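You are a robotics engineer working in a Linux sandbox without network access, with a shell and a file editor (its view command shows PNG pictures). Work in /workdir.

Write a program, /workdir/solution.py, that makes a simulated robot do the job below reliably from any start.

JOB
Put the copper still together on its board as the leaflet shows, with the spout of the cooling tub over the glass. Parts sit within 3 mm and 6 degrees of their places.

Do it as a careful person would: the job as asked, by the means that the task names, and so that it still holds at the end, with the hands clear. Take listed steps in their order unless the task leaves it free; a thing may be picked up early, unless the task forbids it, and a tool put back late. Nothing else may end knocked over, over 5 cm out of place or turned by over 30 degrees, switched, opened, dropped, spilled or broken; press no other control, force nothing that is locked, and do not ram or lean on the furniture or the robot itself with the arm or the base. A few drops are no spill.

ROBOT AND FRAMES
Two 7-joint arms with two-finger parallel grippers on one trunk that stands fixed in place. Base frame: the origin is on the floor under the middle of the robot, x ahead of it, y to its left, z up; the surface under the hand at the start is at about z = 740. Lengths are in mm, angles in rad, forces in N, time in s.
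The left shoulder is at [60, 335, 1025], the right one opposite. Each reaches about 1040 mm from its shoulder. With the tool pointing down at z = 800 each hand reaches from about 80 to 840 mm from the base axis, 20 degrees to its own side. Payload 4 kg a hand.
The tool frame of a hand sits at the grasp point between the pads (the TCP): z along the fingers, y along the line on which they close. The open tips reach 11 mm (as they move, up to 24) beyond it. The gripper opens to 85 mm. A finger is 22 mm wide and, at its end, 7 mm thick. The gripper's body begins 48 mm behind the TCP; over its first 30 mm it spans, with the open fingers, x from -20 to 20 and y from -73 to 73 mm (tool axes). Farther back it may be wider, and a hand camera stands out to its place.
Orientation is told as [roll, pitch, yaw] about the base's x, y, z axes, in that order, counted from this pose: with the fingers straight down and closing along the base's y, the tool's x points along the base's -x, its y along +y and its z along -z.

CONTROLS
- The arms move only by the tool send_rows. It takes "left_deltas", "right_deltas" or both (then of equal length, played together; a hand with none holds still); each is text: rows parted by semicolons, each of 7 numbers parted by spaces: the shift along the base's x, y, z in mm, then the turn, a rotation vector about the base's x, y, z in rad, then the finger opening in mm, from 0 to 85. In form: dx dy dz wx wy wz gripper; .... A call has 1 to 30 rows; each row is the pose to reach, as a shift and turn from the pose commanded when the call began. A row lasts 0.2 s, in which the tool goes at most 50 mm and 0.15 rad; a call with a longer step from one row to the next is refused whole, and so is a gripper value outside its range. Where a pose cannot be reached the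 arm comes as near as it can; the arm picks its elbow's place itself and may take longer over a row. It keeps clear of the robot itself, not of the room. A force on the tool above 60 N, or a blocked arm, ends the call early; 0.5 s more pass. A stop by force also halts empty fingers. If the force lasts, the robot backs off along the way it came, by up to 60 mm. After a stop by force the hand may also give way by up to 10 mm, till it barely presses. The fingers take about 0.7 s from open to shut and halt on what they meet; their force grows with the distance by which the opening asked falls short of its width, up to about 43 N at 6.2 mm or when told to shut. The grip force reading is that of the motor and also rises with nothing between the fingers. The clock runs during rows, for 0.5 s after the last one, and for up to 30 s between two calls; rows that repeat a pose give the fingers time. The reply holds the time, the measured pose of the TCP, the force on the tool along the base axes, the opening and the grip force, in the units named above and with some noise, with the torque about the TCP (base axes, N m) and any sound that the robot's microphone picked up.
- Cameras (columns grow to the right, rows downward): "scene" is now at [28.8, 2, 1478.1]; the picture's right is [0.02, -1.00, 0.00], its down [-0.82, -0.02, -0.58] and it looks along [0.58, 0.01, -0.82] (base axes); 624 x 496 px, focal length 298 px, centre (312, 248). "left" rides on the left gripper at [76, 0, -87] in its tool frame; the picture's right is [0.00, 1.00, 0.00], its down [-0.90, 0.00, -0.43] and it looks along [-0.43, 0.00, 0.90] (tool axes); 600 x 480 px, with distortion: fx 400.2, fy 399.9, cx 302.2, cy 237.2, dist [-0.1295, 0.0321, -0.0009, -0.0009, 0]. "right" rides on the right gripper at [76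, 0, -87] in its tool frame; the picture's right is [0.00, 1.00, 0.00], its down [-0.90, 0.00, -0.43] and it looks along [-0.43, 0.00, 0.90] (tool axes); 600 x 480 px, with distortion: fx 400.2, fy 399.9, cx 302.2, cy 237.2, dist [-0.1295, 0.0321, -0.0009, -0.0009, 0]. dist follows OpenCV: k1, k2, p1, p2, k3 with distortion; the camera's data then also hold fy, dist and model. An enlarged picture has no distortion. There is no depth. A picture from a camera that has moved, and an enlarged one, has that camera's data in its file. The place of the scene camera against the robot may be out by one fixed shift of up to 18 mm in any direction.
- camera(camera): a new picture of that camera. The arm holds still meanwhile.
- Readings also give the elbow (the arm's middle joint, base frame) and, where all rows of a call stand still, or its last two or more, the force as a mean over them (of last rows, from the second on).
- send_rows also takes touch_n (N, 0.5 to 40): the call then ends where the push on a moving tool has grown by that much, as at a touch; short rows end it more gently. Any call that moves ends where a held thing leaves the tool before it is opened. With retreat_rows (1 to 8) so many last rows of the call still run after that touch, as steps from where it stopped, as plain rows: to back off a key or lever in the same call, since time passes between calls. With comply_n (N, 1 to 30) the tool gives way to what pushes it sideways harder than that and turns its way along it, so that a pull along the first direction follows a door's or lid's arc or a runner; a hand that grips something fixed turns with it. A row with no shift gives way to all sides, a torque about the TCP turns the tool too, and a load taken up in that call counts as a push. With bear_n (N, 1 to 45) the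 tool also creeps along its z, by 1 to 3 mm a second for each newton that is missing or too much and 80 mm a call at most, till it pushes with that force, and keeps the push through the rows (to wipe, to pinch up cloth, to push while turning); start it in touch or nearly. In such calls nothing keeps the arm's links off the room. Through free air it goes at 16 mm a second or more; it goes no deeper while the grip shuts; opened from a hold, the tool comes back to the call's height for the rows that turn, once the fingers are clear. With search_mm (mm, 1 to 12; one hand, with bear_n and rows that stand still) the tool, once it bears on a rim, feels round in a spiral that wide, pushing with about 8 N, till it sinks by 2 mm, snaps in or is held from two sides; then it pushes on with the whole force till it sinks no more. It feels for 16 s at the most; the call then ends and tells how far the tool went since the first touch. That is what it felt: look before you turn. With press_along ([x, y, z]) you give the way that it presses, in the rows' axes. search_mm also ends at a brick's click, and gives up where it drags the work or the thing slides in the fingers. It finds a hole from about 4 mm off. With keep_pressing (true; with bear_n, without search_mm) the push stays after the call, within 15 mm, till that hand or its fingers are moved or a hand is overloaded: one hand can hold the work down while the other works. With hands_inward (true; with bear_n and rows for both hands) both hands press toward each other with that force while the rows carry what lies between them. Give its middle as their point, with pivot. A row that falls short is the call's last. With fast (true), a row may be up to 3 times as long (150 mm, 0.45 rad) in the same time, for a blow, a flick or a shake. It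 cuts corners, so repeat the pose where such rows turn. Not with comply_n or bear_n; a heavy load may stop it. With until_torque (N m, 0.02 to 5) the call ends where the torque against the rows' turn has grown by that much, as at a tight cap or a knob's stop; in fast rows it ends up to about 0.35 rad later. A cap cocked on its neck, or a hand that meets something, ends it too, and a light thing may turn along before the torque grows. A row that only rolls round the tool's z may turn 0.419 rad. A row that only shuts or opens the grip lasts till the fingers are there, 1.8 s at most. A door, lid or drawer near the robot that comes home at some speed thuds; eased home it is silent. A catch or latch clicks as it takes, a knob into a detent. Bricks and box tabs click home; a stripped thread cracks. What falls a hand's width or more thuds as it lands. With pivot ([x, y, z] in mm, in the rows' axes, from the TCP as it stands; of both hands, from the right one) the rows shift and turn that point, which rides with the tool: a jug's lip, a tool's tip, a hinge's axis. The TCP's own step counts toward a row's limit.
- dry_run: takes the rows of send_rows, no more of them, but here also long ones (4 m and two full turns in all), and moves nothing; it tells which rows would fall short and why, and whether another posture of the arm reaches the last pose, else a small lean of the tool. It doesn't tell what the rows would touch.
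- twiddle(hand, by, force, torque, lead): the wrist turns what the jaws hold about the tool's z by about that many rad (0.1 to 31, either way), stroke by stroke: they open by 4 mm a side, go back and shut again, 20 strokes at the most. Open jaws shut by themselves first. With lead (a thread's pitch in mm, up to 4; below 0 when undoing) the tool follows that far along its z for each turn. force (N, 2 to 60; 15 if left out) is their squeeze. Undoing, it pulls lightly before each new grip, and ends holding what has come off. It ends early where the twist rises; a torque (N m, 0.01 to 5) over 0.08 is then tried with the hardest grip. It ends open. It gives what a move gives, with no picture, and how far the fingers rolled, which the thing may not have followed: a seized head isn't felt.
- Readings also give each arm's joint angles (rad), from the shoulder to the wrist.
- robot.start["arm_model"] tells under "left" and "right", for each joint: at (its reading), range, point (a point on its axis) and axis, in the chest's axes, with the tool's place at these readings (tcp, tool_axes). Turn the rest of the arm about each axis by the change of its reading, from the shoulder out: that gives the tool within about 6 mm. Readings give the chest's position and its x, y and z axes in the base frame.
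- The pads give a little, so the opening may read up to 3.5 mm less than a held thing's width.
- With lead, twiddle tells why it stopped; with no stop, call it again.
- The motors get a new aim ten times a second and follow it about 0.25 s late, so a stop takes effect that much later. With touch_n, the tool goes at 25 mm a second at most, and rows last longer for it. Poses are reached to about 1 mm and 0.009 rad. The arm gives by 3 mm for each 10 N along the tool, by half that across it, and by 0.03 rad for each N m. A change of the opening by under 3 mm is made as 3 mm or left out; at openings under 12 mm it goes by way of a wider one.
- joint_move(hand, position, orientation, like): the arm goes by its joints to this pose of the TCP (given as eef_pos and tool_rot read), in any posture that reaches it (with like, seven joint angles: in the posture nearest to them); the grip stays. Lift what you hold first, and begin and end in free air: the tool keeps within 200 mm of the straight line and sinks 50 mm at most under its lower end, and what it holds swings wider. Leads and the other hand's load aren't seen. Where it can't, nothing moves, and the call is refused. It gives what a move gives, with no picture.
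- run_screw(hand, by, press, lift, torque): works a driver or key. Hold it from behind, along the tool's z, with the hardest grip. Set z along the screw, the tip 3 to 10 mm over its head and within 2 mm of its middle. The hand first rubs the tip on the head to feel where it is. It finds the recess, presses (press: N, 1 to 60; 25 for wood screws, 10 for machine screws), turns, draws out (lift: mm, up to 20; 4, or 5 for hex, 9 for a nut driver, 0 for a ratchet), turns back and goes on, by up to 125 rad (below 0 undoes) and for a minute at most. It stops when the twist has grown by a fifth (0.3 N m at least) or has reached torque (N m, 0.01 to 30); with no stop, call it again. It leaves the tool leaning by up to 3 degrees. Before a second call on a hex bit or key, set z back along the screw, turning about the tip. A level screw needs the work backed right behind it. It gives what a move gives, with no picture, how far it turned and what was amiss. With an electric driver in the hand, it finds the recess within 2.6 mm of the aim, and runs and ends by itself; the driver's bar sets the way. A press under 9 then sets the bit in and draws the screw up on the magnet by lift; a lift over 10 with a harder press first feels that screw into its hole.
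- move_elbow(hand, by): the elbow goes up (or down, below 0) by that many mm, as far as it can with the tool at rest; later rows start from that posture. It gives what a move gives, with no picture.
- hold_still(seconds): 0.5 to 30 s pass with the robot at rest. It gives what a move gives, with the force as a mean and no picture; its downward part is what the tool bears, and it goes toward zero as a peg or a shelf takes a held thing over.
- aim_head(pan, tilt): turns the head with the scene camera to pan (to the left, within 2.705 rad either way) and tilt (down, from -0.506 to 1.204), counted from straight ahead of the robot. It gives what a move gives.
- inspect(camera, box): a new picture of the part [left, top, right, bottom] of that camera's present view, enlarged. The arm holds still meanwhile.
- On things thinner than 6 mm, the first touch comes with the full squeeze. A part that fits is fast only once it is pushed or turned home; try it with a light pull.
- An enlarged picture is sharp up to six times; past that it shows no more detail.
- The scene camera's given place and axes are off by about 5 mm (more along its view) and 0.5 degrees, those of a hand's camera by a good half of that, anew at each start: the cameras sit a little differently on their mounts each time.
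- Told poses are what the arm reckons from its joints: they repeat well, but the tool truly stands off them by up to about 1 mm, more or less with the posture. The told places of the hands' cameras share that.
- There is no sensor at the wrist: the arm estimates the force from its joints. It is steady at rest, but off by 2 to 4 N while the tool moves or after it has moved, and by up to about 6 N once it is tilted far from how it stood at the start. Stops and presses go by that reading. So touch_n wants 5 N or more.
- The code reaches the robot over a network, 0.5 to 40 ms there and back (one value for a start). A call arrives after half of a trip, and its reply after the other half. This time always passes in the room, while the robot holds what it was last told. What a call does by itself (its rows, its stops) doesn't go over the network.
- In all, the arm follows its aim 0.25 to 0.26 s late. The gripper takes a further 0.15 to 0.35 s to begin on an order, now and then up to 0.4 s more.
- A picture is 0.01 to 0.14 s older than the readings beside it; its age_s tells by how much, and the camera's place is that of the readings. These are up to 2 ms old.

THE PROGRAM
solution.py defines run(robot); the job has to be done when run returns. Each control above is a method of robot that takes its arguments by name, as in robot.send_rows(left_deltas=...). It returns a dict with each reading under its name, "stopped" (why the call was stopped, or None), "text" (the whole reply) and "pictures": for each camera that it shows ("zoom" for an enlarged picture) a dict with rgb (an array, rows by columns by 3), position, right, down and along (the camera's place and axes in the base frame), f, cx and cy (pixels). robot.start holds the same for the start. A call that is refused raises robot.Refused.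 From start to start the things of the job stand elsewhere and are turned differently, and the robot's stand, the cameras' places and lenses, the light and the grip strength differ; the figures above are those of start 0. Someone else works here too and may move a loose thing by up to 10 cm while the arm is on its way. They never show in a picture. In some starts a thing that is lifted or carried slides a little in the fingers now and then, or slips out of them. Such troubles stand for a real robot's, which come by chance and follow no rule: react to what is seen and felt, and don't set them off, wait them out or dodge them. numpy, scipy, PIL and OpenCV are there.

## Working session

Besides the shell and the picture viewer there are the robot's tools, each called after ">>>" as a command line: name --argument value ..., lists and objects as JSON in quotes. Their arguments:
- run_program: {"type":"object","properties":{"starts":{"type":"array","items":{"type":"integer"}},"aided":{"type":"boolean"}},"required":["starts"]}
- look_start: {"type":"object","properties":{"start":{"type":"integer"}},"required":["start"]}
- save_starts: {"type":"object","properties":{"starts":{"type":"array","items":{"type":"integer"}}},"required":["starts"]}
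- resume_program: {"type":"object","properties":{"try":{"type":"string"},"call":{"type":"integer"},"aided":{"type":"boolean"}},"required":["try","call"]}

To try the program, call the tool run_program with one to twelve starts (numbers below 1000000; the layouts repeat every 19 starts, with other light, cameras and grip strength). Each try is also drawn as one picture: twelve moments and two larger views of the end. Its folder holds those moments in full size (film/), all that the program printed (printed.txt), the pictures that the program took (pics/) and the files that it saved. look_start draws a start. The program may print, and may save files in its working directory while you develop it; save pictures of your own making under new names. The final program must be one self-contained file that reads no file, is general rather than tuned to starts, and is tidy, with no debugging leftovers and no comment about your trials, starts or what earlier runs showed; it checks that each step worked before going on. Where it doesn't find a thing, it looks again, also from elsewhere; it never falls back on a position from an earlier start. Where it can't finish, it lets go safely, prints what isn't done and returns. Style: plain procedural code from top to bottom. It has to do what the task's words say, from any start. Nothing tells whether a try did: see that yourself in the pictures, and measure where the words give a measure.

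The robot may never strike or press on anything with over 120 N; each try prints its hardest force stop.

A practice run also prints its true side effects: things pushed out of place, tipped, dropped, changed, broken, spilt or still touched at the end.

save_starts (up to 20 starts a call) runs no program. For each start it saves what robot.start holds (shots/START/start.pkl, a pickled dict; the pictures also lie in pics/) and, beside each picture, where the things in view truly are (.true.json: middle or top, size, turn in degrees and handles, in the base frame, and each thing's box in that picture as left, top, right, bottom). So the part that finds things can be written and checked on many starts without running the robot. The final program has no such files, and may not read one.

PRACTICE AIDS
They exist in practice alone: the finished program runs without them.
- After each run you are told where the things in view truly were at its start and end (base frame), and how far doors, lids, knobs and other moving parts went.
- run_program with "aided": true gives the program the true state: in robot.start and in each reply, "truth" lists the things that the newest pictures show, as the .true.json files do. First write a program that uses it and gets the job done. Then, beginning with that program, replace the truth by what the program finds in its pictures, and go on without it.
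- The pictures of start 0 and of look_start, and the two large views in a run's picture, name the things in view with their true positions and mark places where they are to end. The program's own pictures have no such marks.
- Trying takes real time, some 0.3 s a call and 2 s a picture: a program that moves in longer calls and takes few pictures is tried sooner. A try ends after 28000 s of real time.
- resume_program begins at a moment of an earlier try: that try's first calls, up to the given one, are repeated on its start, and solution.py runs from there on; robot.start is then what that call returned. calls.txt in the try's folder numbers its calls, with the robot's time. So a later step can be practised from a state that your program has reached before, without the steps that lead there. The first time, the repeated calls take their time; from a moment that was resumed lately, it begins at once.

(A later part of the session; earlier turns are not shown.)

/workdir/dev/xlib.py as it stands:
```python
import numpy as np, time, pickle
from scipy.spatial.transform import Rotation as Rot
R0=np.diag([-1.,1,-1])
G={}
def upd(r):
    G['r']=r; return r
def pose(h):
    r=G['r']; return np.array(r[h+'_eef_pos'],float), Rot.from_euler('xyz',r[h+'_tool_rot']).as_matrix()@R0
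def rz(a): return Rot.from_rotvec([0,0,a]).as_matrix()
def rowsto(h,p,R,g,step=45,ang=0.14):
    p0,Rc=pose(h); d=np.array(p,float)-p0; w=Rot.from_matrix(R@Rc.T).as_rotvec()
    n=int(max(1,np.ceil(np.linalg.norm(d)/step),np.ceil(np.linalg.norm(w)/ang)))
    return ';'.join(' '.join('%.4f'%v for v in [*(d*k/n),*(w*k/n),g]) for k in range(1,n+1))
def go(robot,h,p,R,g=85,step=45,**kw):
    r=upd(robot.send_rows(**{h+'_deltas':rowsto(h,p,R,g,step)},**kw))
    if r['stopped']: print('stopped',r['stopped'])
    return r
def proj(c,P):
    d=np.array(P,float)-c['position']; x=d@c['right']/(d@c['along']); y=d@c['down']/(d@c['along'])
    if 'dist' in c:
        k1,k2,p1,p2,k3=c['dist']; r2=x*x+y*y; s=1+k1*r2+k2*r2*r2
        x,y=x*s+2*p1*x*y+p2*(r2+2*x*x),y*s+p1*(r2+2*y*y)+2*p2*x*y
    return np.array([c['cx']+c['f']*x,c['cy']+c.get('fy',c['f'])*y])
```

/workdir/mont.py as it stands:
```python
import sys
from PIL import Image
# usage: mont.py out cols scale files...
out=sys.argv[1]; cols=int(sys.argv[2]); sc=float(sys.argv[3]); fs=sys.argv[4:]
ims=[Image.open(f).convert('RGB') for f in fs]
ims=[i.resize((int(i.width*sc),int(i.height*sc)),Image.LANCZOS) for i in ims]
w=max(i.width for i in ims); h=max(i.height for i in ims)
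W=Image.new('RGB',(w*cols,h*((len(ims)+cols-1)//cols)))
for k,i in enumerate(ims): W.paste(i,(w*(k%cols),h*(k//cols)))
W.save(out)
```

>>> run_program --starts '[8]'

```text
start 8: the program ran to its end; ended at 23 s after 16 calls; force stops 0; side effects: none; picture: runs/004_start8/film.png
truly, at the start (base frame, mm): still board middle [453.0, 2.0, 753.0], turned -92.0 degrees; spirit burner middle [437.0, 250.0, 758.0], turned 83.0 degrees; iron tripod middle [311.0, 324.0, 767.0], turned -171.0 degrees; iron tripod middle [351.0, -278.0, 767.0], turned 104.0 degrees; copper boiler middle [473.0, 463.0, 783.0], turned 109.0 degrees; brass sieve middle [592.0, 50.0, 759.0], turned -165.0 degrees; onion head middle [613.0, -128.0, 777.0], turned -74.0 degrees; tasting glass middle [416.0, -408.0, 762.0], turned -7.0 degrees; cooling tub middle [607.0, -400.0, 781.0], turned -156.0 degrees; copper coil middle [576.0, -255.0, 792.0], turned 103.0 degrees; swan neck middle [339.0, 38.0, 799.0], turned -90.0 degrees; dial thermometer middle [430.0, -503.0, 754.0], turned 47.0 degrees; pipe rest middle [339.0, 38.0, 768.0], turned -90.0 degrees; thermometer rest middle [330.0, -160.0, 749.0], turned -90.0 degrees; cider bottle middle [850.0, -530.0, 890.0], turned -129.0 degrees; cider bottle middle [880.0, -420.0, 890.0], turned -133.0 degrees
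truly, at the end (base frame, mm): still board middle [453.0, 2.0, 753.0], turned -92.0 degrees; spirit burner middle [437.0, 250.0, 758.0], turned 83.0 degrees; iron tripod middle [311.0, 324.0, 767.0], turned -171.0 degrees; iron tripod middle [351.0, -278.0, 767.0], turned 104.0 degrees; copper boiler middle [473.0, 463.0, 783.0], turned 109.0 degrees; brass sieve middle [592.0, 50.0, 759.0], turned -165.0 degrees; onion head middle [613.0, -128.0, 777.0], turned -74.0 degrees; tasting glass middle [416.0, -408.0, 762.0], turned -7.0 degrees; cooling tub middle [607.0, -400.0, 781.0], turned -156.0 degrees; copper coil middle [576.0, -255.0, 792.0], turned 103.0 degrees; swan neck middle [339.0, 38.0, 799.0], turned -90.0 degrees; dial thermometer middle [430.0, -503.0, 754.0], turned 47.0 degrees; pipe rest middle [339.0, 38.0, 768.0], turned -90.0 degrees; thermometer rest middle [330.0, -160.0, 749.0], turned -90.0 degrees; cider bottle middle [850.0, -530.0, 890.0], turned -129.0 degrees; cider bottle middle [880.0, -420.0, 890.0], turned -133.0 degrees
 1033.4] [-0.002, 0.0, 3.0] [0.34, 0.129, -0.124, 1.766, 0.019, 1.248, -0.328] [111.9, 316.9, 1441.8] [-1.1, 0.3, -0.6]
1.5 1.8651208877563477 15.2 [375.4, 176.8, 1032.9] [0.002, 0.0, 1.499] [0.216, 0.138, -0.267, 1.761, 0.038, 1.25, 1.15] [115.8, 322.8, 1442.0] [0.1, 0.3, -1.0]
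0 1.7224740982055664 17.9 [374.8, 177.2, 1033.5] [-0.005, -0.004, 0.0] [0.077, 0.141, -0.422, 1.763, 0.059, 1.244, 2.627] [116.8, 331.9, 1441.8] [0.1, 0.6, 0.1]
-1 1.663982629776001 20.5 [375.7, 177.8, 1033.2] [0.003, -0.007, -1.002] [-0.579, 0.546, -1.566, 1.749, 0.559, 1.408, 3.063] [231.9, 455.8, 1388.2] [-1.0, 0.3, -0.1]
-2 1.159785509109497 22.2 [373.2, 176.2, 1031.7] [0.001, 0.0, -1.679] [-0.267, 1.175, -2.197, 1.756, 1.004, 2.049, 3.061] [427.9, 447.0, 1192.2] [0.1, -0.8, 1.6]
time: 22.2
left_eef_pos: [373.2, 176.2, 1031.7]
left_tool_rot: [0.001, 0.0, -1.679]
left_wrist_force: [0.1, -0.8, 1.6]
left_ft_torque: [0.07, 0.22, -0.04]
left_gripper_width: 85.2
left_gripper_force: 0.0
left_joint angles: [-0.267, 1.175, -2.197, 1.756, 1.004, 2.049, 3.061]
left_elbow: [427.9, 447.0, 1192.2]
left hand out of reach, approached as far as the arm can: row 6 (row 6: joint 6, 7 at its end (1 is at the shoulder); short by 2.0 mm and 0.07 rad)
right_eef_pos: [479.7, -403.9, 1033.3]
right_tool_rot: [0.0, -0.002, 0.002]
right_wrist_force: [0.3, 0.5, -0.2]
right_ft_torque: [-0.13, 0.04, 0.08]
right_gripper_width: 85.2
right_gripper_force: 0.0
right_joint angles: [0.567, 0.433, 1.11, 1.573, -0.393, 1.379, -2.559]
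right_elbow: [218.0, -240.1, 1404.1]
left joints allow a turn about the tool's z of: [0.0, -6.283]
chest position: [-0.0, 0.1, 1024.7]
chest axes: [[1.0, 0.0, 0.0], [0.0, 1.0, 0.0], [0.0, 0.0, 1.0]]
head pan, tilt: [0.038, 1.03]
0.6181864738464355 time: 23.3
left_eef_pos: [373.0, 176.2, 1032.1]
left_tool_rot: [0.002, 0.002, -1.677]
left_wrist_force: [0.0, -0.9, 1.8]
left_ft_torque: [0.08, 0.19, -0.04]
left_gripper_width: 85.2
left_gripper_force: 0.0
left_joint angles: [-0.267, 1.173, -2.194, 1.754, 1.002, 2.049, 3.061]
left_elbow: [428.1, 447.1, 1193.1]
right_eef_pos: [479.6, -403.9, 1033.2]
right_tool_rot: [0.0, -0.002, 0.002]
right_wrist_force: [0.2, 0.5, -0.2]
right_ft_torque: [-0.13, 0.02, 0.09]
right_gripper_width: 85.2
right_gripper_force: 0.0
right_joint angles: [0.567, 0.433, 1.11, 1.573, -0.393, 1.381, -2.559]
right_elbow: [218.0, -240.1, 1404.1]
chest position: [-0.0, 0.1, 1024.7]
chest axes: [[1.0, 0.0, 0.0], [0.0, 1.0, 0.0], [0.0, 0.0, 1.0]]
head pan, tilt: [0.002, 0.951] []
```

```bash
cd /workdir; d=$(ls -d runs/* | tail -1); cat $d/printed.txt | cut -c1-900; ls $d/pics
```

```text
/workdir/runs/004_start8 True 2 3.13.15 (main, Aug  5 2026, 12:25:43) [GCC 15.3.0]
0.8876297473907471 time: 1.5
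left_eef_pos: [375.2, 177.6, 1033.0]
left_tool_rot: [-0.002, -0.002, 0.002]
left_wrist_force: [-1.0, -0.8, 0.1]
left_ft_torque: [0.01, -0.05, 0.01]
left_gripper_width: 85.2
left_gripper_force: 0.0
left_joint angles: [0.106, 0.143, -0.389, 1.761, 0.056, 1.246, 2.63]
left_elbow: [118.2, 330.1, 1441.9]
right_eef_pos: [479.7, -403.8, 1033.1]
right_tool_rot: [0.0, -0.002, 0.002]
right_wrist_force: [0.0, 0.7, -0.2]
right_ft_torque: [-0.12, -0.04, 0.02]
right_gripper_width: 85.2
right_gripper_force: 0.0
right_joint angles: [0.567, 0.435, 1.11, 1.573, -0.393, 1.381, -2.559]
right_elbow: [218.0, -240.1, 1404.1]
left joints allow a turn about the tool's z of: [0.349, -5.76]
chest position: [-0.0, 0.1, 1024.7]
chest axes: [[1.0, 0.0001, 0.0], [-0.0001, 1.0, 0.0001], [0.0, -0.0001, 1.0]]
head pan, tilt: [0.038, 1.03] ['stopped', 'text', 'time', 'left_eef_pos', 'left_tool_rot', 'left_wrist_force', 'left_ft_torque', 'left_gripper_width', 'left_gripper_force', 'left_joint angles', 'left_elbow', 'right_eef_pos', 'right_tool_rot', 'right_wrist_force', 'right_ft_torque', 'right_gripper_width', 'right_gripper_force', 'right_joint angles', 'right_elbow', "left joints allow a turn about the tool's z of", 'chest position', 'chest axes', 'head pan, tilt', 'pictures'] []
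0.6109716892242432 taken ['stopped', 'text', 'taken', 'pictures'] ['left']
0.06463479995727539 0 0 0 0 0 -1.5 85 {'stopped': None, 'text': 'every row is in reach', 'every row is in reach': '', 'pictures': {}}
0.07393789291381836 0 0 0 0 0 1.5 85;0 0 0 0 0 3 85;0 0 0 0 0 4.5 85;0 0 0 0 0 6 85 {'stopped': None, 'text': 'every row is in reach', 'every row is in reach': '', 'pictures': {}}
0.23191165924072266 200 0 0 0 0 0 85;400 0 0 0 0 0 85;600 0 0 0 0 0 85 {'stopped': None, 'text': 'left hand would fall short: row 2, 3 (row 2: joint 4 at its end (1 is at the shoulder); short by 69.0 mm and 0.0 rad; no clear posture reaches the last pose from here)', 'left hand would fall short': 'row 2, 3 (row 2: joint 4 at its end (1 is at the shoulder); short by 69.0 mm and 0.0 rad; no clear posture reaches the last pose from here)', 'pictures': {}}
0.24541473388671875 0 -600 0 0 0 0 85 {'stopped': None, 'text': 'left hand would fall short: row 1 (row 1: the arm would meet the other arm; short by 216.0 mm and 0.0 rad; no clear posture reaches the last pose from here)', 'left hand would fall short': 'row 1 (row 1: the arm would meet the other arm; short by 216.0 mm and 0.0 rad; no clear posture reaches the last pose from here)', 'pictures': {}}
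0.05413675308227539 -300 -100 0 0 0 0 85 {'stopped': None, 'text': 'every row is in reach', 'every row is in reach': '', 'pictures': {}}
1.5 1.6152963638305664 4.3 [375.5, 176.7, 1033.4] [0.004, 0.0, 1.498] [0.234, 0.14, -0.246, 1.758, 0.035, 1.253, 1.155] [116.1, 322.0, 1442.0] [-0.3, 0.2, 0.0]
3.0 1.6051297187805176 7.0 [375.0, 176.7, 1033.4] [-0.002, -0.002, 3.0] [0.351, 0.129, -0.112, 1.765, 0.016, 1.251, -0.326] [111.9, 317.0, 1442.0] [-0.1, 0.2, 0.1]
4.5 1.8963406085968018 9.8 [375.0, 177.5, 1033.7] [0.002, -0.005, -1.784] [0.456, 0.122, 0.012, 1.772, -0.007, 1.248, -1.798] [107.7, 311.9, 1442.1] [-1.3, -1.2, 0.2]
3.0 1.6709928512573242 12.5 [375.3, 177.5, 1033.4] [-0.002, 0.0, 3.0] [0.34, 0.129, -0.124, 1.766, 0.019, 1.248, -0.328] [111.9, 316.9, 1441.8] [-1.1, 0.3, -0.6]
1.5 1.8651208877563477 15.2 [375.4, 176.8, 1032.9] [0.002, 0.0, 1.499] [0.216, 0.138, -0.267, 1.761, 0.038, 1.25, 1.15] [115.8, 322.8, 1442.0] [0.1, 0.3, -1.0]
0 1.7224740982055664 17.9 [374.8, 177.2, 1033.5] [-0.005, -0.004, 0.0] [0.077, 0.141, -0.422, 1.763, 0.059, 1.244, 2.627] [116.8, 331.9, 1441.8] [0.1, 0.6, 0.1]
-1 1.663982629776001 20.5 [375.7, 177.8, 1033.2] [0.003, -0.007, -1.002] [-0.579, 0.546, -1.566, 1.749, 0.559, 1.408, 3.063] [231.9, 455.8, 1388.2] [-1.0, 0.3, -0.1]
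-2 1.159785509109497 22.2 [373.2, 176.2, 1031.7] [0.001, 0.0, -1.679] [-0.267, 1.175, -2.197, 1.756, 1.004, 2.049, 3.061] [427.9, 447.0, 1192.2] [0.1, -0.8, 1.6]
time: 22.2
left_eef_pos: [373.2, 176.2, 1031.7]
left_tool_rot: [0.001, 0.0, -1.679]
left_wrist_force: [0.1, -0.8, 1.6]
left_ft_torque: [0.07, 0.22, -0.04]
left_gripper_width: 85.2
left_gripper_force: 0.0
left_joint angles: [-0.267, 1.175, -2.197, 1.756, 1.004, 2.049, 3.061]
left_elbow: [427.9, 447.0, 1192.2]
left hand out of reach, approached as far as the arm can: row 6 (row 6: joint 6, 7 at its end (1 is at the shoulder); short by 2.0 mm and 0.07 rad)
right_eef_pos: [479.7, -403.9, 1033.3]
right_tool_rot: [0.0, -0.002, 0.002]
right_wrist_force: [0.3, 0.5, -0.2]
right_ft_torque: [-0.13, 0.04, 0.08]
right_gripper_width: 85.2
right_gripper_force: 0.0
right_joint angles: [0.567, 0.433, 1.11, 1.573, -0.393, 1.379, -2.559]
right_elbow: [218.0, -240.1, 1404.1]
left joints allow a turn about the tool's z of: [0.0, -6.283]
chest position: [-0.0, 0.1, 1024.7]
chest axes: [[1.0, 0.0, 0.0], [0.0, 1.0, 0.0], [0.0, 0.0, 1.0]]
head pan, tilt: [0.038, 1.03]
0.6181864738464355 time: 23.3
left_eef_pos: [373.0, 176.2, 1032.1]
left_tool_rot: [0.002, 0.002, -1.677]
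left_wrist_force: [0.0, -0.9, 1.8]
left_ft_torque: [0.08, 0.19, -0.04]
left_gripper_width: 85.2
left_gripper_force: 0.0
left_joint angles: [-0.267, 1.173, -2.194, 1.754, 1.002, 2.049, 3.061]
left_elbow: [428.1, 447.1, 1193.1]
right_eef_pos: [479.6, -403.9, 1033.2]
right_tool_rot: [0.0, -0.002, 0.002]
right_wrist_force: [0.2, 0.5, -0.2]
right_ft_torque: [-0.13, 0.02, 0.09]
right_gripper_width: 85.2
right_gripper_force: 0.0
right_joint angles: [0.567, 0.433, 1.11, 1.573, -0.393, 1.381, -2.559]
right_elbow: [218.0, -240.1, 1404.1]
chest position: [-0.0, 0.1, 1024.7]
chest axes: [[1.0, 0.0, 0.0], [0.0, 1.0, 0.0], [0.0, 0.0, 1.0]]
head pan, tilt: [0.002, 0.951] []
000_left.json
000_left.png
000_right.json
000_right.png
000_scene.json
000_scene.png
002_left.json
002_left.png
```

```bash
cd /workdir; cat >> dev/xlib.py <<'E'
def thing(name,k=0):
    return [t for t in G['truth'] if t['name']==name][k]
def zoom(robot,h,P,size,tag=None):
    c=G.get('cam')
    if c is None or G.get('camh')!=h: c=snap(robot,h)
    u=proj(c,P); d=(np.array(P)-c['position'])@c['along']; s=max(size*c['f']/d/2,40)
    w=s*1.25; H,W=c['rgb'].shape[:2]
    u=np.clip(u,[w,s],[W-w,H-s])
    return robot.inspect(camera=h,box=[int(u[0]-w),int(u[1]-s),int(u[0]+w),int(u[1]+s)])['pictures']['zoom']
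CAM=np.array([76,0,-87.]); CR=np.array([[0,1,0],[-0.902,0,-0.4317],[-0.4317,0,0.902]])
def camof(h):
    p,R=pose(h)
    return dict(position=p+R@CAM,right=R@CR[0],down=R@CR[1],along=R@CR[2],f=400,cx=301,cy=239,dist=[-0.13,0.03,0,0,0],rgb=np.zeros((480,600,3)))
def snap(robot,h):
    return camof(h)
def lookpose(P,az,el,dist,up=0.2):
    # camera at distance dist from P, seen from azimuth az (direction from P to camera), elevation el; P appears above the centre by 'up' rad
    d=-np.array([np.cos(az)*np.cos(el),np.sin(az)*np.cos(el),np.sin(el)])
    c=np.array(P)-d*dist
    tilt=(np.pi/2-el)+up-0.4464
    R=rz(az+np.pi)@Rot.from_rotvec([0,-tilt,0]).as_matrix()@R0
    return c-R@CAM,R
def jmove(robot,h,p,R):
    e=Rot.from_matrix(R@R0.T).as_euler('xyz')
    return upd(robot.joint_move(hand=h,position=[float(v) for v in p],orientation=[float(v) for v in e]))
E
cat > solution.py <<'E'
import sys; sys.path.insert(0,'/workdir/dev')
from xlib import *
def run(robot):
    upd(robot.start); G['truth']=robot.start['truth']; out=[]
    def view(h,name,k,az,el,dist,size,off=(0,0,0)):
        t=thing(name,k); P=np.array(t['centre'])+off
        p,R=lookpose(P,az,el,dist)
        try:
            jmove(robot,h,p+[0,0,60],R); go(robot,h,p,R)
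        except robot.Refused as e:
            print(name,az,el,'refused',e); return
        z=zoom(robot,h,P,size); out.append((name,k,z,pose(h),h)); print(len(out)-1,name,pose(h)[0],p)
        go(robot,h,p+[0,0,60],R)
    d=np.radians
    go(robot,'right',[400,-560,1100],R0)
    for n,k,s in [('spirit burner',0,70),('iron tripod',0,125),('copper boiler',0,135),('brass sieve',0,70),('onion head',0,100)]:
        view('left',n,k,d(90 if n!='spirit burner' else 0),d(32),340,s); view('left',n,k,d(90),d(88),300,s)
    view('left','still board',0,d(150),d(80),330,160,(0,90,0))
    view('left','still board',0,d(150),d(80),330,160,(0,-90,0))
    view('left','still board',0,d(90),d(35),330,120,(0,100,0))
    view('left','swan neck',0,d(0),d(35),300,160)
    go(robot,'left',pose('left')[0]+[0,0,60],pose('left')[1])
    jmove(robot,'left',[400,560,1100],rz(1.5)@R0)
    for n,k,s in [('tasting glass',0,70),('cooling tub',0,135),('copper coil',0,130),('dial thermometer',0,60)]:
        view('right',n,k,d(-110),d(32),340,s); view('right',n,k,d(-90),d(88),300,s)
    view('right','thermometer rest',0,d(-60),d(45),300,80)
    pickle.dump((out,G['truth']),open('views.pkl','wb'))
E
```

```text
(no output)
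```

>>> run_program --starts '[3]' --aided true

```text
start 3: the program ran to its end; ended at 155 s after 83 calls; force stops 0; side effects: none; picture: runs/005_start3/film.png
truly, at the start (base frame, mm): still board middle [475.0, 2.0, 753.0], turned 96.0 degrees; spirit burner middle [392.0, 480.0, 758.0], turned 160.0 degrees; iron tripod middle [381.0, 310.0, 767.0], turned -6.0 degrees; iron tripod middle [320.0, -290.0, 767.0], turned -175.0 degrees; copper boiler middle [563.0, 412.0, 783.0], turned 88.0 degrees; brass sieve middle [305.0, 182.0, 759.0], turned 9.0 degrees; onion head middle [580.0, 255.0, 777.0], turned 69.0 degrees; tasting glass middle [436.0, -439.0, 762.0], turned 155.0 degrees; cooling tub middle [733.0, -332.0, 781.0], turned 171.0 degrees; copper coil middle [659.0, -166.0, 792.0], turned 100.0 degrees; swan neck middle [339.0, -1.0, 799.0], turned -94.0 degrees; dial thermometer middle [449.0, -320.0, 754.0], turned 12.0 degrees; thermometer rest middle [330.0, -160.0, 749.0], turned -90.0 degrees; pipe rest middle [339.0, -1.0, 768.0], turned -94.0 degrees; leaflet middle [827.0, 191.0, 873.0], turned -96.0 degrees
truly, at the end (base frame, mm): still board middle [475.0, 2.0, 753.0], turned 96.0 degrees; spirit burner middle [392.0, 480.0, 758.0], turned 160.0 degrees; iron tripod middle [381.0, 310.0, 767.0], turned -6.0 degrees; iron tripod middle [320.0, -290.0, 767.0], turned -175.0 degrees; copper boiler middle [563.0, 412.0, 783.0], turned 88.0 degrees; brass sieve middle [305.0, 182.0, 759.0], turned 9.0 degrees; onion head middle [580.0, 255.0, 777.0], turned 69.0 degrees; tasting glass middle [436.0, -439.0, 762.0], turned 155.0 degrees; cooling tub middle [733.0, -332.0, 781.0], turned 171.0 degrees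; copper coil middle [659.0, -166.0, 792.0], turned 100.0 degrees; swan neck middle [339.0, -1.0, 799.0], turned -94.0 degrees; dial thermometer middle [449.0, -320.0, 754.0], turned 12.0 degrees; thermometer rest middle [330.0, -160.0, 749.0], turned -90.0 degrees; pipe rest middle [339.0, -1.0, 768.0], turned -94.0 degrees
spirit burner 0.0 0.5585053606381855 refused it found no way there; nothing moved
0 spirit burner [391.5 434.  956.7] [392.         434.42630621 956.80179726]
1 iron tripod [381.2 483.3 936.3] [381.         483.25159711 937.14762926]
2 iron tripod [380.8 264.9 965.9] [381.         264.42630621 965.80179726]
3 copper boiler [562.8 585.  953.4] [563.         585.25159711 953.14762926]
4 copper boiler [563.  366.7 982. ] [563.         366.42630621 981.80179726]
5 brass sieve [304.9 354.6 929. ] [305.         355.25159711 929.14762926]
6 brass sieve [305.4 136.3 957.8] [305.         136.42630621 957.80179726]
7 onion head [579.7 427.8 948.1] [580.         428.25159711 947.14762926]
8 onion head [580.2 209.3 975.4] [580.         209.42630621 975.80179726]
9 still board [486.   86.3 986.4] [485.61129305  85.8735671  985.75393671]
10 still board [484.8 -94.1 986.4] [485.61129305 -94.1264329  985.75393671]
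11 still board [474.  258.7 925.3] [475.         257.9178025  926.24597149]
swan neck 0.0 0.6108652381980153 refused it found no way there; nothing moved
12 tasting glass [ 376.6 -601.3  932.1] [ 376.74446392 -601.80324734  932.14762926]
13 tasting glass [ 435.8 -394.6  960.2] [ 436.         -393.42630621  960.80179726]
14 cooling tub [ 673.8 -494.5  951.1] [ 673.74446392 -494.80324734  951.14762926]
cooling tub -1.5707963267948966 1.53588974175501 refused it found no way there; nothing moved
15 copper coil [ 600.2 -328.5  962.5] [ 599.74446392 -328.80324734  962.14762926]
copper coil -1.5707963267948966 1.53588974175501 refused it found no way there; nothing moved
16 dial thermometer [ 389.7 -482.2  922.7] [ 389.74446392 -482.80324734  924.14762926]
17 dial thermometer [ 448.2 -274.5  953.1] [ 449.         -274.42630621  952.80179726]
18 thermometer rest [ 380.8 -248.8  925. ] [ 381.12600503 -248.5528383   925.47561474]
```

```bash
cd /workdir; P=runs/005_start3/pics; f=($(ls $P/*zoom.png)); python3 mont.py pics/a.png 3 1 ${f[@]:0:9};  python3 mont.py pics/b.png 3 1 ${f[@]:9:9}
```

```text
(no output)
```

View /workdir/pics/a.png

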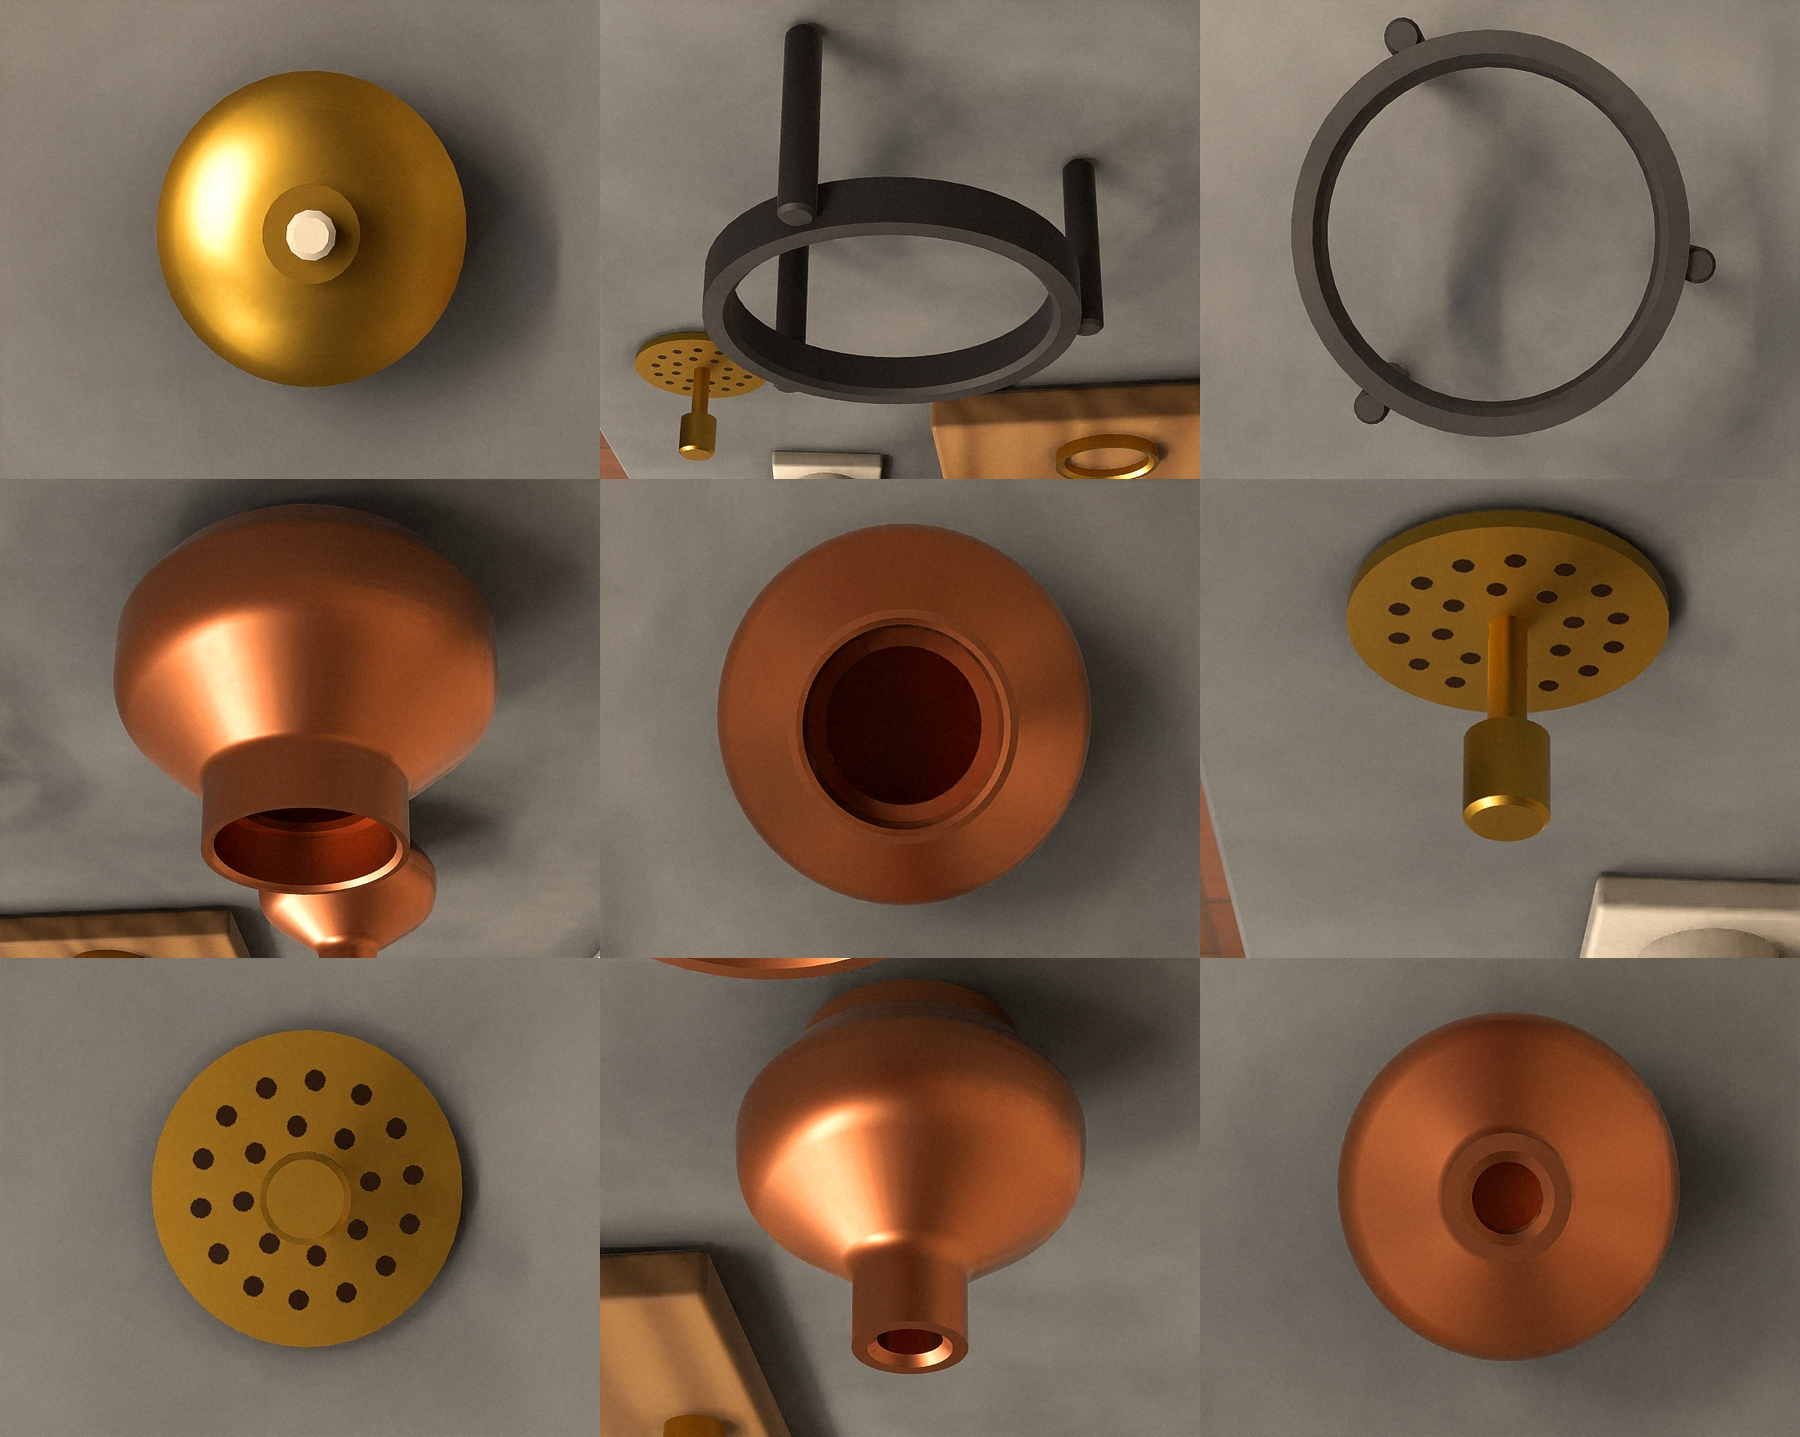

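View /workdir/pics/b.png

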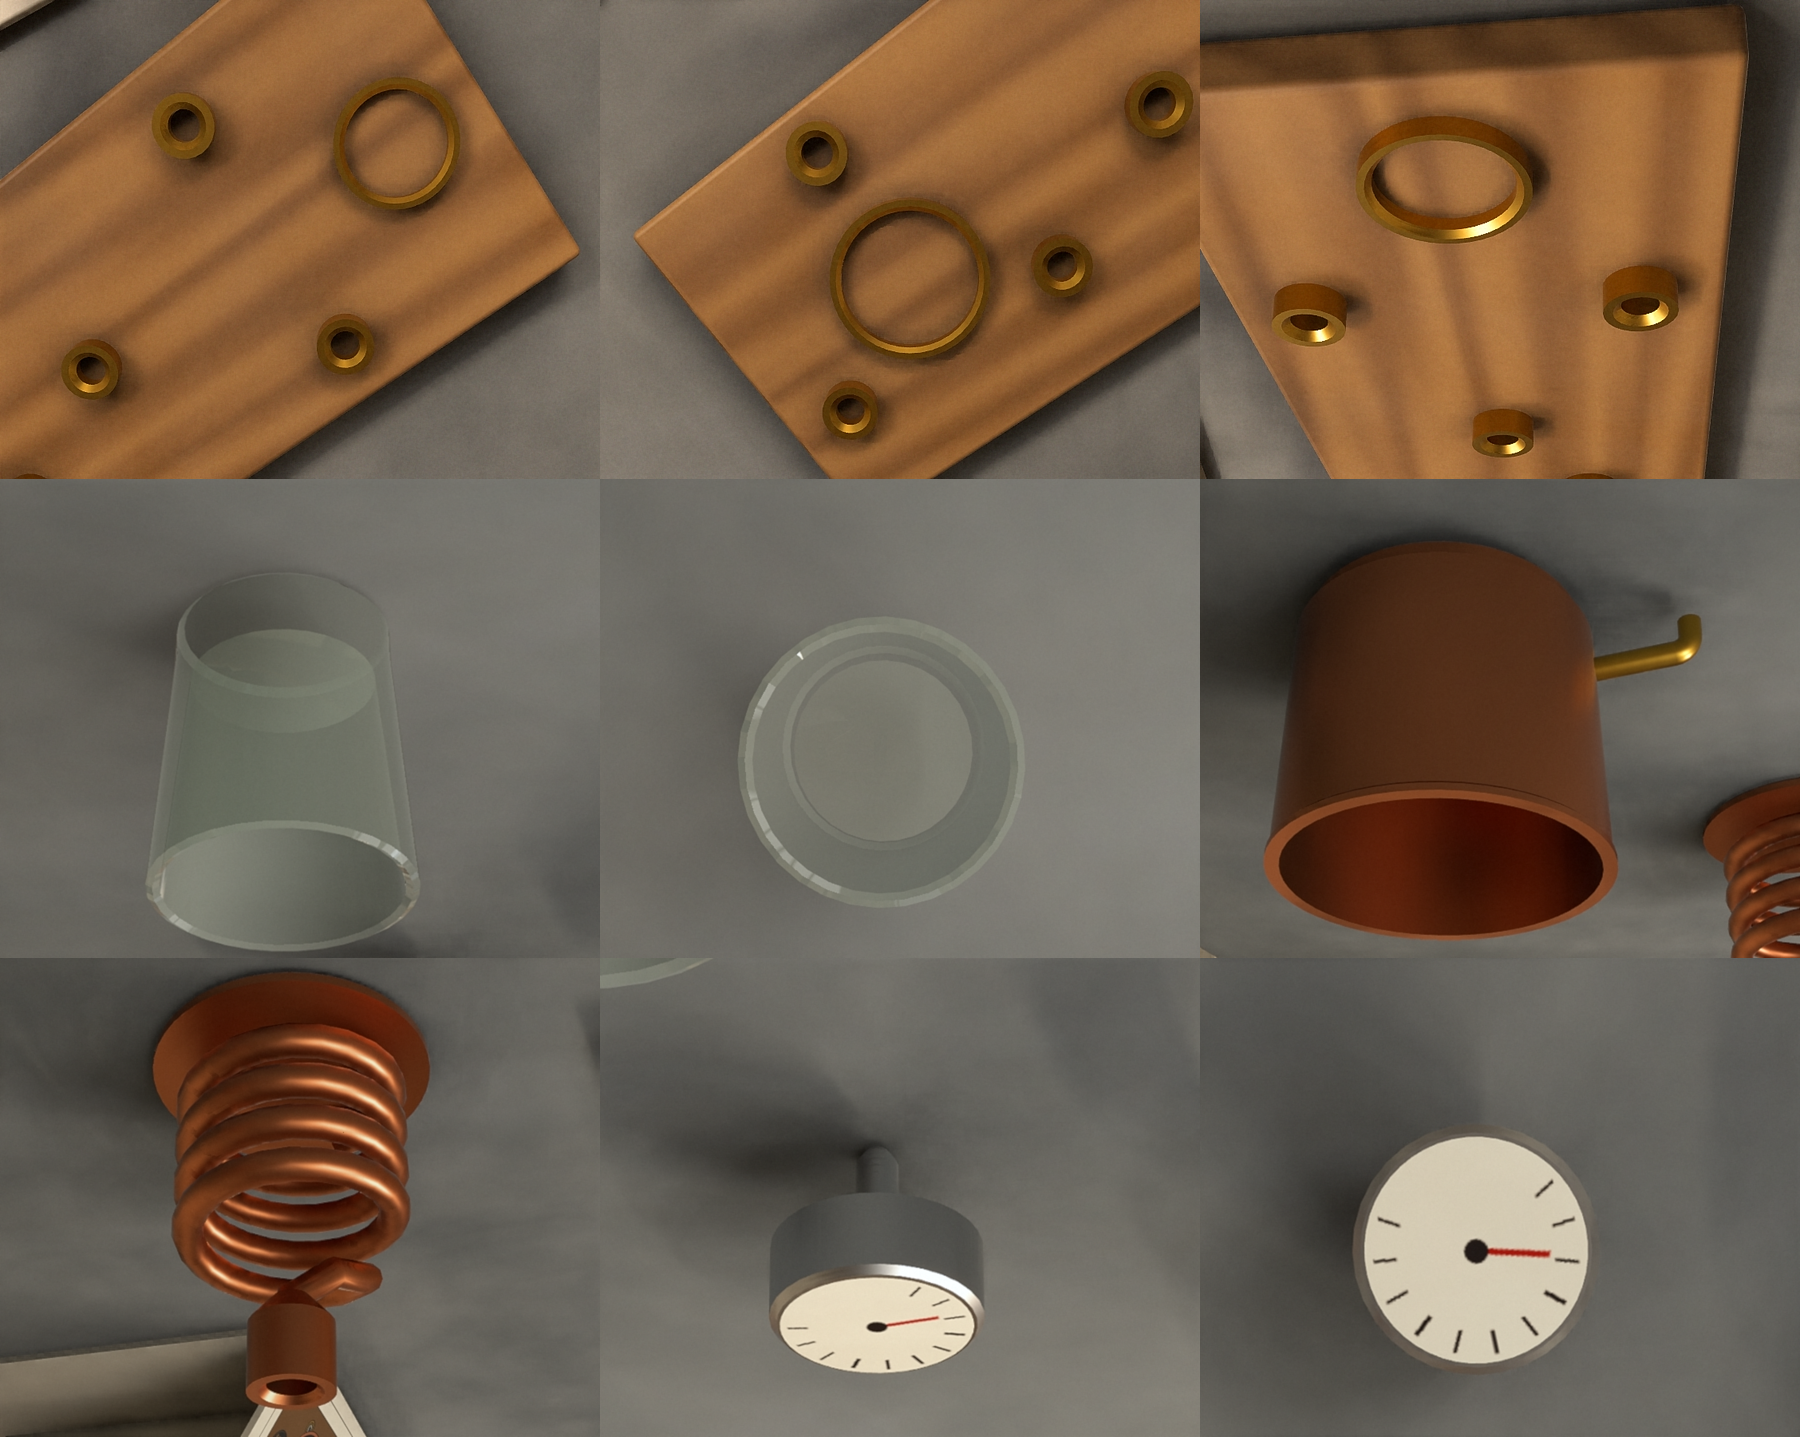

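```bash
cd /workdir; cat > solution.py <<'E'
import sys; sys.path.insert(0,'/workdir/dev')
from xlib import *
def run(robot):
    upd(robot.start); G['truth']=robot.start['truth']; out=[]
    d=np.radians
    def grip(h,w):
        r=upd(robot.send_rows(**{h+'_deltas':'0 0 0 0 0 0 %g;0 0 0 0 0 0 %g;0 0 0 0 0 0 %g'%(w,w,w)})); return r[h+'_gripper_width'],r[h+'_gripper_force']
    def show(h,name,k,off,z,yaw,w0,size,showyaws=(0,)):
        o='left' if h=='right' else 'right'; s=1 if h=='left' else -1
        t=thing(name,k); a=d(t['yaw']); c=np.array(t['centre'])
        P=c+rz(a)@np.array([off[0],off[1],0]); P[2]=740+z
        R=rz(a+yaw if yaw is not None else s*np.pi/2)@R0
        az=np.arctan2(P[1]-s*335,P[0]-60)
        psi=(np.arctan2(-R[1,0],-R[0,0])-az)%(2*np.pi)
        if yaw is not None and abs(psi-np.pi)>np.pi/2: R=rz(np.pi)@R
        jmove(robot,h,P+[0,0,170],R); go(robot,h,P+[0,0,70],R,w0); go(robot,h,P,R,w0,step=20); go(robot,h,P,R,w0)
        print(name,'grip',grip(h,0),pose(h)[0]-P)
        go(robot,h,P+[0,0,150],R,0,step=20)
        r=upd(robot.hold_still(seconds=0.5)); print('  force',r[h+'_wrist_force'],r[h+'_ft_torque'],r[h+'_gripper_width'])
        S=np.array([470,s*60,1000.])
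        for sy in showyaws:
            R2=rz(sy if sy is not None else 0)@R
            go(robot,h,S,R2,0,step=30)
            Q=S+(R2@R.T)@(c-P); 
            zz=zoom(robot,o,Q,size); out.append((name,k,zz,pose(h),h,P,R,t))
        tr=robot.camera(camera=h); out.append((name,k,tr['pictures'][h],pose(h),h,P,R,t))
        print('  now',[x for x in tr['truth'] if x['name']==name][k],'expected',Q.round(1))
        go(robot,h,P+[0,0,150],R,0,step=30); go(robot,h,P+[0,0,10],R,0,step=30); go(robot,h,P+[0,0,0.5],R,0,step=5)
        grip(h,w0); go(robot,h,P+[0,0,170],R,w0)
    p,R=lookpose([470,60,975],-np.pi/2,0,330,0.1); jmove(robot,'right',p,R)
    show('left','spirit burner',0,(0,0),27,None,70,80)
    show('left','iron tripod',0,(-47.5,0),55,np.pi/2,40,150)
    show('left','copper boiler',0,(0,0),90,None,85,140)
    show('left','brass sieve',0,(0,0),44,None,40,80)
    show('left','onion head',0,(0,0),82,None,50,110)
    show('left','swan neck',0,(0,0),100,0,40,190)
    jmove(robot,'right',[450,-450,1050],rz(-1.5)@R0)
    p,R=lookpose([470,-60,975],np.pi/2,0,330,0.1); jmove(robot,'left',p,R)
    show('right','tasting glass',0,(0,0),42,None,70,80)
    show('right','cooling tub',0,(-13.5,46),82,0,40,170)
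    show('right','copper coil',0,(0,0),112,None,50,140,(0,-np.pi/2))
    show('right','dial thermometer',0,(0,0),35,None,55,70)
    pickle.dump((out,G['truth']),open('views.pkl','wb'))
E
cat > dev/short.py <<'E'
E
```

```text
(no output)
```

>>> run_program --starts '[12]' --aided true

```text
start 12: the program crashed; ended at 247 s after 150 calls; force stops 0; side effects: none; picture: runs/006_start12/film.png
truly, at the start (base frame, mm): still board middle [511.0, 73.0, 753.0], turned -94.0 degrees; spirit burner middle [630.0, 300.0, 758.0], turned 81.0 degrees; iron tripod middle [388.0, 336.0, 767.0], turned 72.0 degrees; iron tripod middle [493.0, -207.0, 767.0], turned 5.0 degrees; copper boiler middle [517.0, 503.0, 783.0], turned 25.0 degrees; brass sieve middle [665.0, 201.0, 759.0], turned -146.0 degrees; onion head middle [662.0, 55.0, 777.0], turned 9.0 degrees; tasting glass middle [477.0, -375.0, 762.0], turned 81.0 degrees; cooling tub middle [609.0, -383.0, 781.0], turned 83.0 degrees; copper coil middle [639.0, -204.0, 792.0], turned -6.0 degrees; swan neck middle [348.0, 36.0, 799.0], turned -89.0 degrees; dial thermometer middle [658.0, -50.0, 754.0], turned 26.0 degrees; pipe rest middle [348.0, 36.0, 768.0], turned -89.0 degrees; thermometer rest middle [380.0, -110.0, 749.0], turned -90.0 degrees; leaflet middle [865.0, 278.0, 873.0], turned -86.0 degrees
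truly, at the end (base frame, mm): 
9.0, 953.0], 'size': [112.0, 112.0, 86.0], 'yaw': 25.0, 'tilt': 0, 'foot_top_z': [909.0, 996.0]} expected [470.  60. 953.]
brass sieve grip (12.9, 31.3) [-0.5 -0.6 -0.7]
  force [0.9, -0.6, -0.7] [0.09, 0.13, -0.14] 12.9
  now {'name': 'brass sieve', 'centre': [470.0, 61.0, 976.0], 'size': [49.0, 49.0, 38.0], 'yaw': -146.0, 'tilt': 0, 'foot_top_z': [956.0, 995.0]} expected [470.  60. 975.]
onion head grip (23.7, 31.8) [ 0.1  0.  -0.3]
  force [-0.1, -0.2, -2.0] [0.08, -0.08, -0.17] 23.7
  now {'name': 'onion head', 'centre': [470.0, 60.0, 956.0], 'size': [75.0, 75.0, 74.0], 'yaw': 9.0, 'tilt': 0, 'foot_top_z': [919.0, 993.0]} expected [470.  60. 955.]
swan neck grip (11.5, 31.9) [0.  0.  0.3]
  force [-1.0, -1.7, -0.2] [0.15, -0.16, -0.12] 11.5
  now {'name': 'swan neck', 'centre': [470.0, 60.0, 958.0], 'size': [169.0, 19.0, 101.0], 'yaw': -89.0, 'tilt': 0, 'foot_top_z': [907.0, 1009.0]} expected [470.  60. 959.]
tasting glass grip (38.9, 31.6) [ 0.1 -0.2  0.4]
  force [-0.9, 1.4, -0.7] [-0.11, -0.27, 0.03] 38.9
  now {'name': 'tasting glass', 'centre': [469.0, -60.0, 979.0], 'size': [40.0, 40.0, 44.0], 'yaw': 81.0, 'tilt': 1, 'foot_top_z': [957.0, 1002.0]} expected [470. -60. 980.]
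cooling tub grip (5.2, 30.4) [ 0.80235911 -0.50661675  1.8       ]
  force [0.8, 0.7, -3.3] [-0.1, 0.13, 0.03] 5.2
  now {'name': 'cooling tub', 'centre': [515.0, -50.0, 955.0], 'size': [125.0, 98.0, 82.0], 'yaw': 84.0, 'tilt': 4, 'foot_top_z': [911.0, 1000.0]} expected [517.3 -52.2 959. ]
copper coil grip (23.7, 31.6) [ 0.   0.  -0.1]
  force [-0.3, 0.2, -1.7] [0.09, -0.06, -0.11] 23.7
  now {'name': 'copper coil', 'centre': [467.0, -59.0, 940.0], 'size': [81.0, 81.0, 104.0], 'yaw': -96.0, 'tilt': 0, 'foot_top_z': [888.0, 992.0]} expected [470. -60. 940.]
dial thermometer grip (0.0, 24.0) [-0.3 -0.2 -0.4]
  force [0.8, 1.8, -0.3] [-0.1, 0.15, 0.02] 0.0
Traceback (most recent call last):
  File "solution.py", line 42, in run
    show('right','dial thermometer',0,(0,0),35,None,55,70)
    ~~~~^^^^^^^^^^^^^^^^^^^^^^^^^^^^^^^^^^^^^^^^^^^^^^^^^^
  File "solution.py", line 27, in show
    print('  now',[x for x in tr['truth'] if x['name']==name][k],'expected',Q.round(1))
                  ~~~~~~~~~~~~~~~~~~~~~~~~~~~~~~~~~~~~~~~~~~~^^^
IndexError: list index out of range
```

```bash
cd /workdir; P=runs/006_start12/pics; head -12 $P/../printed.txt; ls $P/*.png | xargs -n1 basename | tr '\n' ' '; f=($(ls $P/*zoom.png)); python3 mont.py pics/a.png 3 1 ${f[@]:0:11}; python3 mont.py pics/b.png 4 0.6 $(ls $P/*left.png $P/*right.png | grep -v 000_)
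```

```text
spirit burner grip (45.5, 31.3) [-0.1  0.4  1.4]
  force [0.2, -0.9, -1.2] [0.17, -0.06, -0.15] 45.5
  now {'name': 'spirit burner', 'centre': [471.0, 60.0, 991.0], 'size': [46.0, 46.0, 36.0], 'yaw': 82.0, 'tilt': 0, 'foot_top_z': [972.0, 1009.0]} expected [470.  60. 991.]
iron tripod grip (8.1, 31.9) [-0.02169277 -0.42481548 -0.3       ]
  force [-1.0, -2.0, -2.7] [0.15, -0.19, -0.22] 8.1
  now {'name': 'iron tripod', 'centre': [485.0, 107.0, 973.0], 'size': [106.0, 99.0, 54.0], 'yaw': 73.0, 'tilt': 0, 'foot_top_z': [945.0, 1000.0]} expected [484.7 105.2 972. ]
copper boiler grip (58.5, 31.7) [-0.1  0.3  0. ]
  force [0.5, -1.7, -3.5] [0.21, 0.0, -0.24] 58.5
  now {'name': 'copper boiler', 'centre': [470.0, 59.0, 953.0], 'size': [112.0, 112.0, 86.0], 'yaw': 25.0, 'tilt': 0, 'foot_top_z': [909.0, 996.0]} expected [470.  60. 953.]
brass sieve grip (12.9, 31.3) [-0.5 -0.6 -0.7]
  force [0.9, -0.6, -0.7] [0.09, 0.13, -0.14] 12.9
  now {'name': 'brass sieve', 'centre': [470.0, 61.0, 976.0], 'size': [49.0, 49.0, 38.0], 'yaw': -146.0, 'tilt': 0, 'foot_top_z': [956.0, 995.0]} expected [470.  60. 975.]
000_left.png 000_right.png 000_scene.png 013_zoom.png 014_left.png 032_zoom.png 033_left.png 051_zoom.png 052_left.png 070_zoom.png 071_left.png 088_zoom.png 089_left.png 106_zoom.png 107_left.png 126_zoom.png 127_right.png 143_zoom.png 144_right.png 160_zoom.png 162_zoom.png 163_right.png 179_zoom.png 180_right.png 
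```

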